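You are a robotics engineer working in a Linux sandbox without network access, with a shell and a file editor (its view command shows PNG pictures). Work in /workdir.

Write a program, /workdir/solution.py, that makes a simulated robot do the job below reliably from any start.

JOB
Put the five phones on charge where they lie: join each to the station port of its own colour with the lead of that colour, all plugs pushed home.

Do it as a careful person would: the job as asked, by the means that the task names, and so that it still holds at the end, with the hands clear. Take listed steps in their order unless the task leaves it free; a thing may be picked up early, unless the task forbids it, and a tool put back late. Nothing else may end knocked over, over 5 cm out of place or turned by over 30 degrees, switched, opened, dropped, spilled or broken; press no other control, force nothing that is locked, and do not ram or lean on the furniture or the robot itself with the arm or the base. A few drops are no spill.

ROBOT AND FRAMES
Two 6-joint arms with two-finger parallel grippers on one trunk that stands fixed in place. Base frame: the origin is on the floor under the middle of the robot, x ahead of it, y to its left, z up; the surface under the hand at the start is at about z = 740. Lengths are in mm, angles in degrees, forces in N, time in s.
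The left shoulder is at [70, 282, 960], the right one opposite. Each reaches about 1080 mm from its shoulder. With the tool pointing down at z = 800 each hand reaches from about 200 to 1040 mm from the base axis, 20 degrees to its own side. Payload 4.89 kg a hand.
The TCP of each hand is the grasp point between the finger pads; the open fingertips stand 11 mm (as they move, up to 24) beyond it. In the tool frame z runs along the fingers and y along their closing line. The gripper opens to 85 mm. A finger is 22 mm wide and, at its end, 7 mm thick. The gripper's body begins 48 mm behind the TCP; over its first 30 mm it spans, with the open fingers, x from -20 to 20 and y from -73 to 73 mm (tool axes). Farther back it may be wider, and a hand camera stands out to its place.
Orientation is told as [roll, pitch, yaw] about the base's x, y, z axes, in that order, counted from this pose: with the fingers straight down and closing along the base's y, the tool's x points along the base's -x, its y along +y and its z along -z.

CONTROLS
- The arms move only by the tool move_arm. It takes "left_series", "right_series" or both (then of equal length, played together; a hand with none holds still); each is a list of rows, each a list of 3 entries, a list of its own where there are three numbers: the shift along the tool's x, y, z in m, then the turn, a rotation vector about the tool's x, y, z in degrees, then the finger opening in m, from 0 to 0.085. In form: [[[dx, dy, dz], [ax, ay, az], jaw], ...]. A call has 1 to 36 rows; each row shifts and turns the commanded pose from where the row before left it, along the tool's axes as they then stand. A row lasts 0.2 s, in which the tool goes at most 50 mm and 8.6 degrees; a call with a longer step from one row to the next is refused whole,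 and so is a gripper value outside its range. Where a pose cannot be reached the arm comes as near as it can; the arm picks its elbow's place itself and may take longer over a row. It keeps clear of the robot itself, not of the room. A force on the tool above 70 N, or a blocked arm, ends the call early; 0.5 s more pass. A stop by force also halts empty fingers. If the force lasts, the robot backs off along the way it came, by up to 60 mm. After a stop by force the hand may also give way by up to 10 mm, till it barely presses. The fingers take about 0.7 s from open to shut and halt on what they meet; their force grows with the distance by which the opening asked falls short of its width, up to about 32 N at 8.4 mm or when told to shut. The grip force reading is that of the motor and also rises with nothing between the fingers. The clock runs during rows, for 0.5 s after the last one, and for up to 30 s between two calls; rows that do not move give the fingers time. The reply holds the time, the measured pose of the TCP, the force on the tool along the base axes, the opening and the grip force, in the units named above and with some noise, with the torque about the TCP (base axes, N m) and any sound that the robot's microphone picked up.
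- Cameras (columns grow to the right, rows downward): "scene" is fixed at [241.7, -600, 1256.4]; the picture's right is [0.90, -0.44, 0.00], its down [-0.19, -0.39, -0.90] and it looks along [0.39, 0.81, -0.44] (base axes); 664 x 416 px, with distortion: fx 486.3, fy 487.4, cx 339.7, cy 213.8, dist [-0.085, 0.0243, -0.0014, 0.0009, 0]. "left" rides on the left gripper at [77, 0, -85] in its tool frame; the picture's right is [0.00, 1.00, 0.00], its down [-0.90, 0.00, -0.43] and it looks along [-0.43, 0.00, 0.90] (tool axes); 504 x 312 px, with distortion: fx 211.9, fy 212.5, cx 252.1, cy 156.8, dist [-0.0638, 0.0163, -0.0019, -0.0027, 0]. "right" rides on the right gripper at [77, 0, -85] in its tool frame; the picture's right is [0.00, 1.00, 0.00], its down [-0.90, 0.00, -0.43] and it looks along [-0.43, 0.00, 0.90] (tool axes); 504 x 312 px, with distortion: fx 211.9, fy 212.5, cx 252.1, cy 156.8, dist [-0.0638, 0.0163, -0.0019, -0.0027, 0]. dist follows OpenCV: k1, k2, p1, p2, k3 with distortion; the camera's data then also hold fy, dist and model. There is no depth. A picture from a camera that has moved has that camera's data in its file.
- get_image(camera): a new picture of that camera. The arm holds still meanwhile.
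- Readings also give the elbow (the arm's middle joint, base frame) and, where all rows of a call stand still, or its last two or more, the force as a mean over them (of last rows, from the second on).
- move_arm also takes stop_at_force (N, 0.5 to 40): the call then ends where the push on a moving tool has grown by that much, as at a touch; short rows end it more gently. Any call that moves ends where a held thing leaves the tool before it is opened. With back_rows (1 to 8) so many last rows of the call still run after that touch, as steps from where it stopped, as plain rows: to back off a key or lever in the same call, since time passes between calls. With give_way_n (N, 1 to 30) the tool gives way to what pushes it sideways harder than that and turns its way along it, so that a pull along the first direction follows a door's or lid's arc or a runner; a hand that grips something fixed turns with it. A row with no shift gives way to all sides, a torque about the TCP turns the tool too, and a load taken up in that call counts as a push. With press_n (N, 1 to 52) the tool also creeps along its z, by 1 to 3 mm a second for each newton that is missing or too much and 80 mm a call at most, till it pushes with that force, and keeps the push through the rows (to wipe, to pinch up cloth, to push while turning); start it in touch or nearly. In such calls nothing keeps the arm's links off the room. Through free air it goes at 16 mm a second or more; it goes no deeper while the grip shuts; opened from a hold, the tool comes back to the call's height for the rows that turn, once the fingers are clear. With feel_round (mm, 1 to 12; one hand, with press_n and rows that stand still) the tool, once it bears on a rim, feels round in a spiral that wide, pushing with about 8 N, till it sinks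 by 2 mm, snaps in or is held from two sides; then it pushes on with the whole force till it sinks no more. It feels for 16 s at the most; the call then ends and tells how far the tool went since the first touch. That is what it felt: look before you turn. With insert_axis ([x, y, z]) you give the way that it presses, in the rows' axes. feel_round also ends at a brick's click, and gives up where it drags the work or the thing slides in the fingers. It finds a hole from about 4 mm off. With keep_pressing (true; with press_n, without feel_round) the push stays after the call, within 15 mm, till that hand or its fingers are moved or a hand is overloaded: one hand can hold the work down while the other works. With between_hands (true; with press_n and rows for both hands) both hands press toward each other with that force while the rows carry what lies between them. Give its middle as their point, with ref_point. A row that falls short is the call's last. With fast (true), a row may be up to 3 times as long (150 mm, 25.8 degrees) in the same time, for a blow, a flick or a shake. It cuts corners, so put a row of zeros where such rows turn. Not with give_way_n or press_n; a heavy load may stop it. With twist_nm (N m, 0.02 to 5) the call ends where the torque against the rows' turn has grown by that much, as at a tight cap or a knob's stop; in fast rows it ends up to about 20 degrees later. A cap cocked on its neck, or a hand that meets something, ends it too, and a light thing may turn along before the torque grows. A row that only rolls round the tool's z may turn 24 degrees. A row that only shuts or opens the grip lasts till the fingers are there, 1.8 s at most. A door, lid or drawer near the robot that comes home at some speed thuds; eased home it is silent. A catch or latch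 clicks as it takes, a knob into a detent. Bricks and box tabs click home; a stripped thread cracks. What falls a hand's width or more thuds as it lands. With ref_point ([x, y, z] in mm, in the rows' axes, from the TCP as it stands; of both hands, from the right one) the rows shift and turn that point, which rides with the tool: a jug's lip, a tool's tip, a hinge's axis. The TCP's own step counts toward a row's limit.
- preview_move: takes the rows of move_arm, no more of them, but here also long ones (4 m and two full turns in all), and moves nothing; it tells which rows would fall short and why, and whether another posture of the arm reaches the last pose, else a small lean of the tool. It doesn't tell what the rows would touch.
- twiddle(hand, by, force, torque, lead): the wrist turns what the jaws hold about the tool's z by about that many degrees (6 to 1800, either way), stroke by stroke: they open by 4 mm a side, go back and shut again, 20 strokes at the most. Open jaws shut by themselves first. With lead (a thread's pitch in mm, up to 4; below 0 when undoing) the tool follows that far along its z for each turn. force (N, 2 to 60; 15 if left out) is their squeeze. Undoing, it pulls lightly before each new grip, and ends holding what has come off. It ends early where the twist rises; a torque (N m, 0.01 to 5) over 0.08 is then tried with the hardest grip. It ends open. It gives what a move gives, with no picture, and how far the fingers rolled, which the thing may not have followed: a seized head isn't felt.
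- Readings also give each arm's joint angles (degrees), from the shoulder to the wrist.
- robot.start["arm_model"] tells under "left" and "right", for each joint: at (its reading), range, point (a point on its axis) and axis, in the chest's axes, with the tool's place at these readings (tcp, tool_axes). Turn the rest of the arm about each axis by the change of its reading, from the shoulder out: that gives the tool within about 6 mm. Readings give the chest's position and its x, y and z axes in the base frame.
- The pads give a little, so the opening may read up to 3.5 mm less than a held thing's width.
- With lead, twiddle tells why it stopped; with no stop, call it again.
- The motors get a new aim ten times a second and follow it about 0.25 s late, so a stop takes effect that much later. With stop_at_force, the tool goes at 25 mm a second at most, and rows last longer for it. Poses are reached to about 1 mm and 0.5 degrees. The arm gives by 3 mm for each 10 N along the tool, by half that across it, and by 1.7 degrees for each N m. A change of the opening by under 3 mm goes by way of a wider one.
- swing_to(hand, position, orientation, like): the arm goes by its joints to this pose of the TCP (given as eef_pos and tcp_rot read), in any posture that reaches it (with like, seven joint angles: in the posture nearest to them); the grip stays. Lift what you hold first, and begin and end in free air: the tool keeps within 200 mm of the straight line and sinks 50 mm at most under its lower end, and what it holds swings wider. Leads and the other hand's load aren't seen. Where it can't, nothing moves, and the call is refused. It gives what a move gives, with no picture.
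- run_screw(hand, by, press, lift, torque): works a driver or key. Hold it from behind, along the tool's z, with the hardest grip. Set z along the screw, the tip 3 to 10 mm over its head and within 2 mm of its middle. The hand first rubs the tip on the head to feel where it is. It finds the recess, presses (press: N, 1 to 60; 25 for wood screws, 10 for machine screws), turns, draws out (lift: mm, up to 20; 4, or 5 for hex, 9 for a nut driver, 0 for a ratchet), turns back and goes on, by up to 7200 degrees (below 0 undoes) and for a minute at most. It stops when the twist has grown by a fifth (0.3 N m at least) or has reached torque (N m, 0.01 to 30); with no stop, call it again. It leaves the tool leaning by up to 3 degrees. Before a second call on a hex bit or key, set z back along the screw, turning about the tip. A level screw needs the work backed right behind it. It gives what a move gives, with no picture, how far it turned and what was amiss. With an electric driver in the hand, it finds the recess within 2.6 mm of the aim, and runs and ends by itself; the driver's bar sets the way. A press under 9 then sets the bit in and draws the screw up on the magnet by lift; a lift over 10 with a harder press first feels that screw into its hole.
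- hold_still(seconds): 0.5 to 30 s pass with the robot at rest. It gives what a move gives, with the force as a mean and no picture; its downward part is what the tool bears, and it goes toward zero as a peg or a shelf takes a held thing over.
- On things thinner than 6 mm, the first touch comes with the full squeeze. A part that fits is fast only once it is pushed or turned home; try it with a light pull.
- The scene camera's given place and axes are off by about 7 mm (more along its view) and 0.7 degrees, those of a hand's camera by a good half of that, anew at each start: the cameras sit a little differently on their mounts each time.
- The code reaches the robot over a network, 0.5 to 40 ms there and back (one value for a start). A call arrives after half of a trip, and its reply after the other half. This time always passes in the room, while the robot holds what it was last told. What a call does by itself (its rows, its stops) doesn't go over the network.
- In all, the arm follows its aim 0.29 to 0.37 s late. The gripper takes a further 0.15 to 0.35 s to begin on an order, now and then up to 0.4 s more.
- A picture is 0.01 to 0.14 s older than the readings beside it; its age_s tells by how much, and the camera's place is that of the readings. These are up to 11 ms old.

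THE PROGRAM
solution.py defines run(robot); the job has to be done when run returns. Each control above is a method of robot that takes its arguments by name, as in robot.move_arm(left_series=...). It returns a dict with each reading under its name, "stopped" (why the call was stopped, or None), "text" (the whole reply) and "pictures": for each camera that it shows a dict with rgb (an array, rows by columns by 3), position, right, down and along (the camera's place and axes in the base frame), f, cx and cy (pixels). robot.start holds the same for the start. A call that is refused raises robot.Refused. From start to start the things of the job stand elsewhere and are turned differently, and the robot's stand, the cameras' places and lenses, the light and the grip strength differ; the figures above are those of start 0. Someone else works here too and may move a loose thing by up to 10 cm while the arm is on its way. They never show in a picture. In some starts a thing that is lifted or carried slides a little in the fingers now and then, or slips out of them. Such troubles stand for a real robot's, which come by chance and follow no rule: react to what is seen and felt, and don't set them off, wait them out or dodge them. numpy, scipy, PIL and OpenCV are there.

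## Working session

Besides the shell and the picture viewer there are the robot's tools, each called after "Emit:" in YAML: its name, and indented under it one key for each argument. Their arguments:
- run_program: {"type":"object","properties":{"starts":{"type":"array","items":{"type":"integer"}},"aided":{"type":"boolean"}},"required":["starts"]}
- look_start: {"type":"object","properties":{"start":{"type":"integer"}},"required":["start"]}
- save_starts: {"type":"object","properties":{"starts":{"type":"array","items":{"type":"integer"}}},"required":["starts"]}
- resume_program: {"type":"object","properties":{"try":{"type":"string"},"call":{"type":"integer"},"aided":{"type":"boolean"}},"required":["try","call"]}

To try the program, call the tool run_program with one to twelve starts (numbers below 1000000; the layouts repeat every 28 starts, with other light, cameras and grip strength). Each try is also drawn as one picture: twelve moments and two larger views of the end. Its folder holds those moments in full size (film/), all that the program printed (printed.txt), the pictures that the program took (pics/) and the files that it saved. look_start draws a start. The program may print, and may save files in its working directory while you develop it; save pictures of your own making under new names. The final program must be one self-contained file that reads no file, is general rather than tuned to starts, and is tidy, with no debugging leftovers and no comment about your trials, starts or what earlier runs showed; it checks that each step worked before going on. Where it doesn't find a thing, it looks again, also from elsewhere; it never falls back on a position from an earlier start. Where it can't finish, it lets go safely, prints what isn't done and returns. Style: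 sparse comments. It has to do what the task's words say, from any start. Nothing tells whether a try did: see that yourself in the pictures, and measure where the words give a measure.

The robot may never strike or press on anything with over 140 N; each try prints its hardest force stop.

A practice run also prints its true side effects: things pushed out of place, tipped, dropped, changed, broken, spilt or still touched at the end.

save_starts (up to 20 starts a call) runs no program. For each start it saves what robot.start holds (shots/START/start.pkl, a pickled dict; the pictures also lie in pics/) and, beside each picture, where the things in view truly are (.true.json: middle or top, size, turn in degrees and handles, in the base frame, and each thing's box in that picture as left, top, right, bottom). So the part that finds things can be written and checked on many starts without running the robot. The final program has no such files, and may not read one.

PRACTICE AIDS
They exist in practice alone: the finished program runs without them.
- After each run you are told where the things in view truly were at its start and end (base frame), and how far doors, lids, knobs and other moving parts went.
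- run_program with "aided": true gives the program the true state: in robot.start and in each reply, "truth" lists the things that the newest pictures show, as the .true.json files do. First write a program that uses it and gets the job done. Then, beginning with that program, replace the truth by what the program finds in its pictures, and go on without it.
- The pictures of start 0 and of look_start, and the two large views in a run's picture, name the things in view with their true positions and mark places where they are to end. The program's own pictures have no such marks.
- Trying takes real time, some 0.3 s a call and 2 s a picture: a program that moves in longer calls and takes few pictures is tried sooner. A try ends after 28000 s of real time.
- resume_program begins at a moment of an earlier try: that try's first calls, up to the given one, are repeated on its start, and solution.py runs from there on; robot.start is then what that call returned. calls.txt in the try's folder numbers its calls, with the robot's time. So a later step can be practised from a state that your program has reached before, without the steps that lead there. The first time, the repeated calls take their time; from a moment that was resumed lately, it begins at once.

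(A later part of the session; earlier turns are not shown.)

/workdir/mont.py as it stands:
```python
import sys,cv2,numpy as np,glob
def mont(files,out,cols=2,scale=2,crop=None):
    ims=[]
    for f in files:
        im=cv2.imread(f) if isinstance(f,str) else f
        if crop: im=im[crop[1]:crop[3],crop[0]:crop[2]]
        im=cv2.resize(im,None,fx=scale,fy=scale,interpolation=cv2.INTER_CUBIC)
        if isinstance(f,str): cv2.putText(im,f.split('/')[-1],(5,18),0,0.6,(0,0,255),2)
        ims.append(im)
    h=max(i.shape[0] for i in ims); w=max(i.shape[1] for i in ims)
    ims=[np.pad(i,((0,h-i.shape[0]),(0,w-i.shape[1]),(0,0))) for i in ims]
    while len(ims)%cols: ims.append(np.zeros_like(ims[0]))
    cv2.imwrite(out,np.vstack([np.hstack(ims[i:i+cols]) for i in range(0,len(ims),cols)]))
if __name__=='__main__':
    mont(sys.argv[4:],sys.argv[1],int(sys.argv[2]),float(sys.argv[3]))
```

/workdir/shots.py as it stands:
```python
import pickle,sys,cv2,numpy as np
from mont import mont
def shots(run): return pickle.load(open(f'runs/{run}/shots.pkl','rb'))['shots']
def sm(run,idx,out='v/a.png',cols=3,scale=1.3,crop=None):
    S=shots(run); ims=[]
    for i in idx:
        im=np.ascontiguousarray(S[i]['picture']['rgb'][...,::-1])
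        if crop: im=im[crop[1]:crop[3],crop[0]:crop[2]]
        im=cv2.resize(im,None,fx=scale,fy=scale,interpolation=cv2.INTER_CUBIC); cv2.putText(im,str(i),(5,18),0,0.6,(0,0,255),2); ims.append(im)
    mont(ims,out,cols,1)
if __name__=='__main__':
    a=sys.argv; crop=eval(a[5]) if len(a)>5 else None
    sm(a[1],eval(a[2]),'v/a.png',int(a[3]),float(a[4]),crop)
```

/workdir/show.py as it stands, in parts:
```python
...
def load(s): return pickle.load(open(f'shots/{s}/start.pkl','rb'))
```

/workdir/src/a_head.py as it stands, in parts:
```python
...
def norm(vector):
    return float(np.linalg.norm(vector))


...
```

Emit:
run_program:
  starts: [3]

```text
start 3: the program ran to its end; ended at 125 s after 103 calls; force stops 0; side effects: none; picture: runs/010_start3/film.png
truly, at the start (base frame, mm): red charging lead middle [686.0, 284.0, 742.0]; small red plug middle [753.0, 355.0, 744.0], turned -59.0 degrees; wide red plug middle [772.0, 306.0, 744.0], turned -59.0 degrees; green charging lead middle [675.0, 178.0, 742.0]; small green plug middle [757.0, 203.0, 744.0], turned -91.0 degrees; wide green plug middle [770.0, 172.0, 744.0], turned -83.0 degrees; yellow charging lead middle [692.0, 75.0, 742.0]; small yellow plug middle [786.0, 86.0, 744.0], turned -100.0 degrees; wide yellow plug middle [776.0, 33.0, 744.0], turned -100.0 degrees; orange charging lead middle [637.0, -55.0, 742.0]; small orange plug middle [723.0, -16.0, 744.0], turned -82.0 degrees; wide orange plug middle [730.0, -69.0, 744.0], turned -82.0 degrees; blue charging lead middle [674.0, -183.0, 742.0]; small blue plug middle [760.0, -147.0, 744.0], turned -84.0 degrees; wide blue plug middle [766.0, -201.0, 744.0], turned -84.0 degrees; red cased phone middle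 [888.0, 354.0, 809.0], turned -90.0 degrees
truly, at the end (base frame, mm): red charging lead middle [686.0, 284.0, 742.0]; small red plug middle [753.0, 355.0, 744.0], turned -59.0 degrees; wide red plug middle [772.0, 306.0, 744.0], turned -59.0 degrees; green charging lead middle [675.0, 178.0, 742.0]; small green plug middle [757.0, 203.0, 744.0], turned -91.0 degrees; wide green plug middle [770.0, 172.0, 744.0], turned -83.0 degrees; yellow charging lead middle [692.0, 75.0, 742.0]; small yellow plug middle [786.0, 86.0, 744.0], turned -100.0 degrees; wide yellow plug middle [776.0, 33.0, 744.0], turned -100.0 degrees; orange charging lead middle [661.0, -79.0, 748.0]; small orange plug middle [562.0, 23.0, 744.0], turned 33.0 degrees; wide orange plug middle [807.0, -80.0, 772.0], turned -90.0 degrees; blue charging lead middle [486.0, -186.0, 743.0]; small blue plug middle [436.0, -330.0, 744.0], turned 158.0 degrees; wide blue plug middle [453.0, -34.0, 746.0], turned 10.0 degrees; purple phone body middle [713.0, -429.0, 754.0], turned -92.0 degrees
0 m0.012> <orange wide [729.5 -68.9 744.6] h8.3 p-2.2 r0.2 m0.012>
  r 4 rows  -> [715.1 -70.7 788.8] [-0.2, -9.9, 8.2] F[-0.26 -0.13  0.04] w25.0 t84.1  
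  r 4 rows {'stop_at_force': 4} -> [719.3 -70.7 766.3] [-0.2, -9.9, 8.2] F[0.6 0.1 0.8] w25.0 t85.6  
  r 3 rows  -> [719.3 -70.7 766.3] [-0.2, -9.9, 8.2] F[ 0.16  0.09 -0.09] w16.5 t87.5  
gripped 16.5 short -0.0
  shot 24 right
in hand [ 0.29  0.98 -0.  ] 0.03279336098349757 [0.6 0.3]
  r 6 rows  -> [689.3 -71.1 886.1] [-0.2, -9.9, 8.2] F[-0.1 -0.9 -0.2] w16.5 t89.4  
  r 11 rows  -> [ 670.1  -70.7 1127. ] [-0.2, -9.9, 8.2] F[-0.8  0.1 -0.8] w16.5 t92.3  
  shot 25 right
edges [0.6 0.3] change [-0.5 -0.7]
  r 7 rows  -> [ 557.1    5.7 1121.2] [0.0, -9.8, -19.9] F[ 0.1 -0.1 -0.2] w16.5 t94.5  
  r 5 rows  -> [ 566.     1.3 1052.2] [0.0, -9.8, -19.8] F[-1.1 -0.4  0.7] w16.5 t96.2  
  r 6 rows  -> [621.1 -18.1 991.9] [0.0, -9.8, -19.8] F[0.8 0.2 0.6] w16.5 t98.2  
  r 8 rows  -> [698.2 -45.5 902.5] [0.0, -9.8, -19.8] F[ 0.  -0.1  0.5] w16.5 t100.5  
  r 8 rows  -> [773.2 -72.7 803.7] [0.0, -9.8, -19.8] F[-0.2 -0.2  0.1] w16.5 t102.8  
  shot 26 right
edges [0.6 0.3] change [-1.7 -2.4]
  r 5 rows  -> [781.7 -80.7 794.4] [0.2, -9.8, 0.0] F[ 0.5 -0.6  0.5] w16.5 t104.5  
  r 2 rows  -> [784.8 -80.6 794.5] [0.2, -9.8, -0.1] F[-0.6  0.4 -0.6] w16.5 t105.6  
  r 2 rows  -> [784.8 -80.6 794.6] [0.2, -9.8, -0.1] F[ 0.2  0.3 -0.2] w16.5 t106.6  
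  r 2 rows  -> [784.8 -80.4 793.3] [0.2, -9.8, -0.1] F[-0.6  0.2 -0.1] w16.5 t107.7  
  r 6 rows {'press_n': 7} -> [789.7 -80.5 794.6] [0.2, -9.8, 0.0] F[-3.3   0.02  1.12] w16.5 t109.5  
    nose [2.43 0.22 0.71]
  r 6 rows {'press_n': 7} -> [791.1 -80.6 794.4] [0.3, -9.7, 0.0] F[-6.07  0.42  2.08] w16.5 t111.4  
    nose [3.79 0.17 0.45]
  r 8 rows {'press_n': 15} -> [796.3 -80.  794.8] [0.0, -9.5, 0.0] F[-9.15 -0.27  2.84] w16.5 t113.6  heard: snap
    nose [8.91 0.62 0.73]
  r 8 rows {'press_n': 15} -> [796.5 -80.  794.9] [0.0, -9.2, 0.0] F[-14.56  -1.56   3.63] w16.5 t115.9  
    nose [8.99 0.62 0.66]
  r 2 rows  -> [796.4 -80.1 794.8] [0.2, -9.5, 0.1] F[-13.5   1.    2.4] w16.5 t116.9  
  r 2 rows  -> [796.4 -80.1 794.9] [0.3, -9.4, 0.1] F[-0.32 -0.23 -0.24] w23.0 t118.6  
  r 4 rows  -> [793.8 -80.4 838. ] [0.1, -9.9, 0.1] F[ 0.8 -0.2  0.3] w23.0 t120.1  
  r 6 rows  -> [706.3 -25.5 969.1] [-0.2, 9.6, 0.1] F[-0.7  0.2 -0.3] w85.2 t121.9  
  shot 27 right
real 231.43777203559875
  r 10 rows  -> [ 499.3 -400.7 1027.3] [0.2, -0.3, 0.0] F[-0.1 -0.4  0.3] w85.2 t124.8
```

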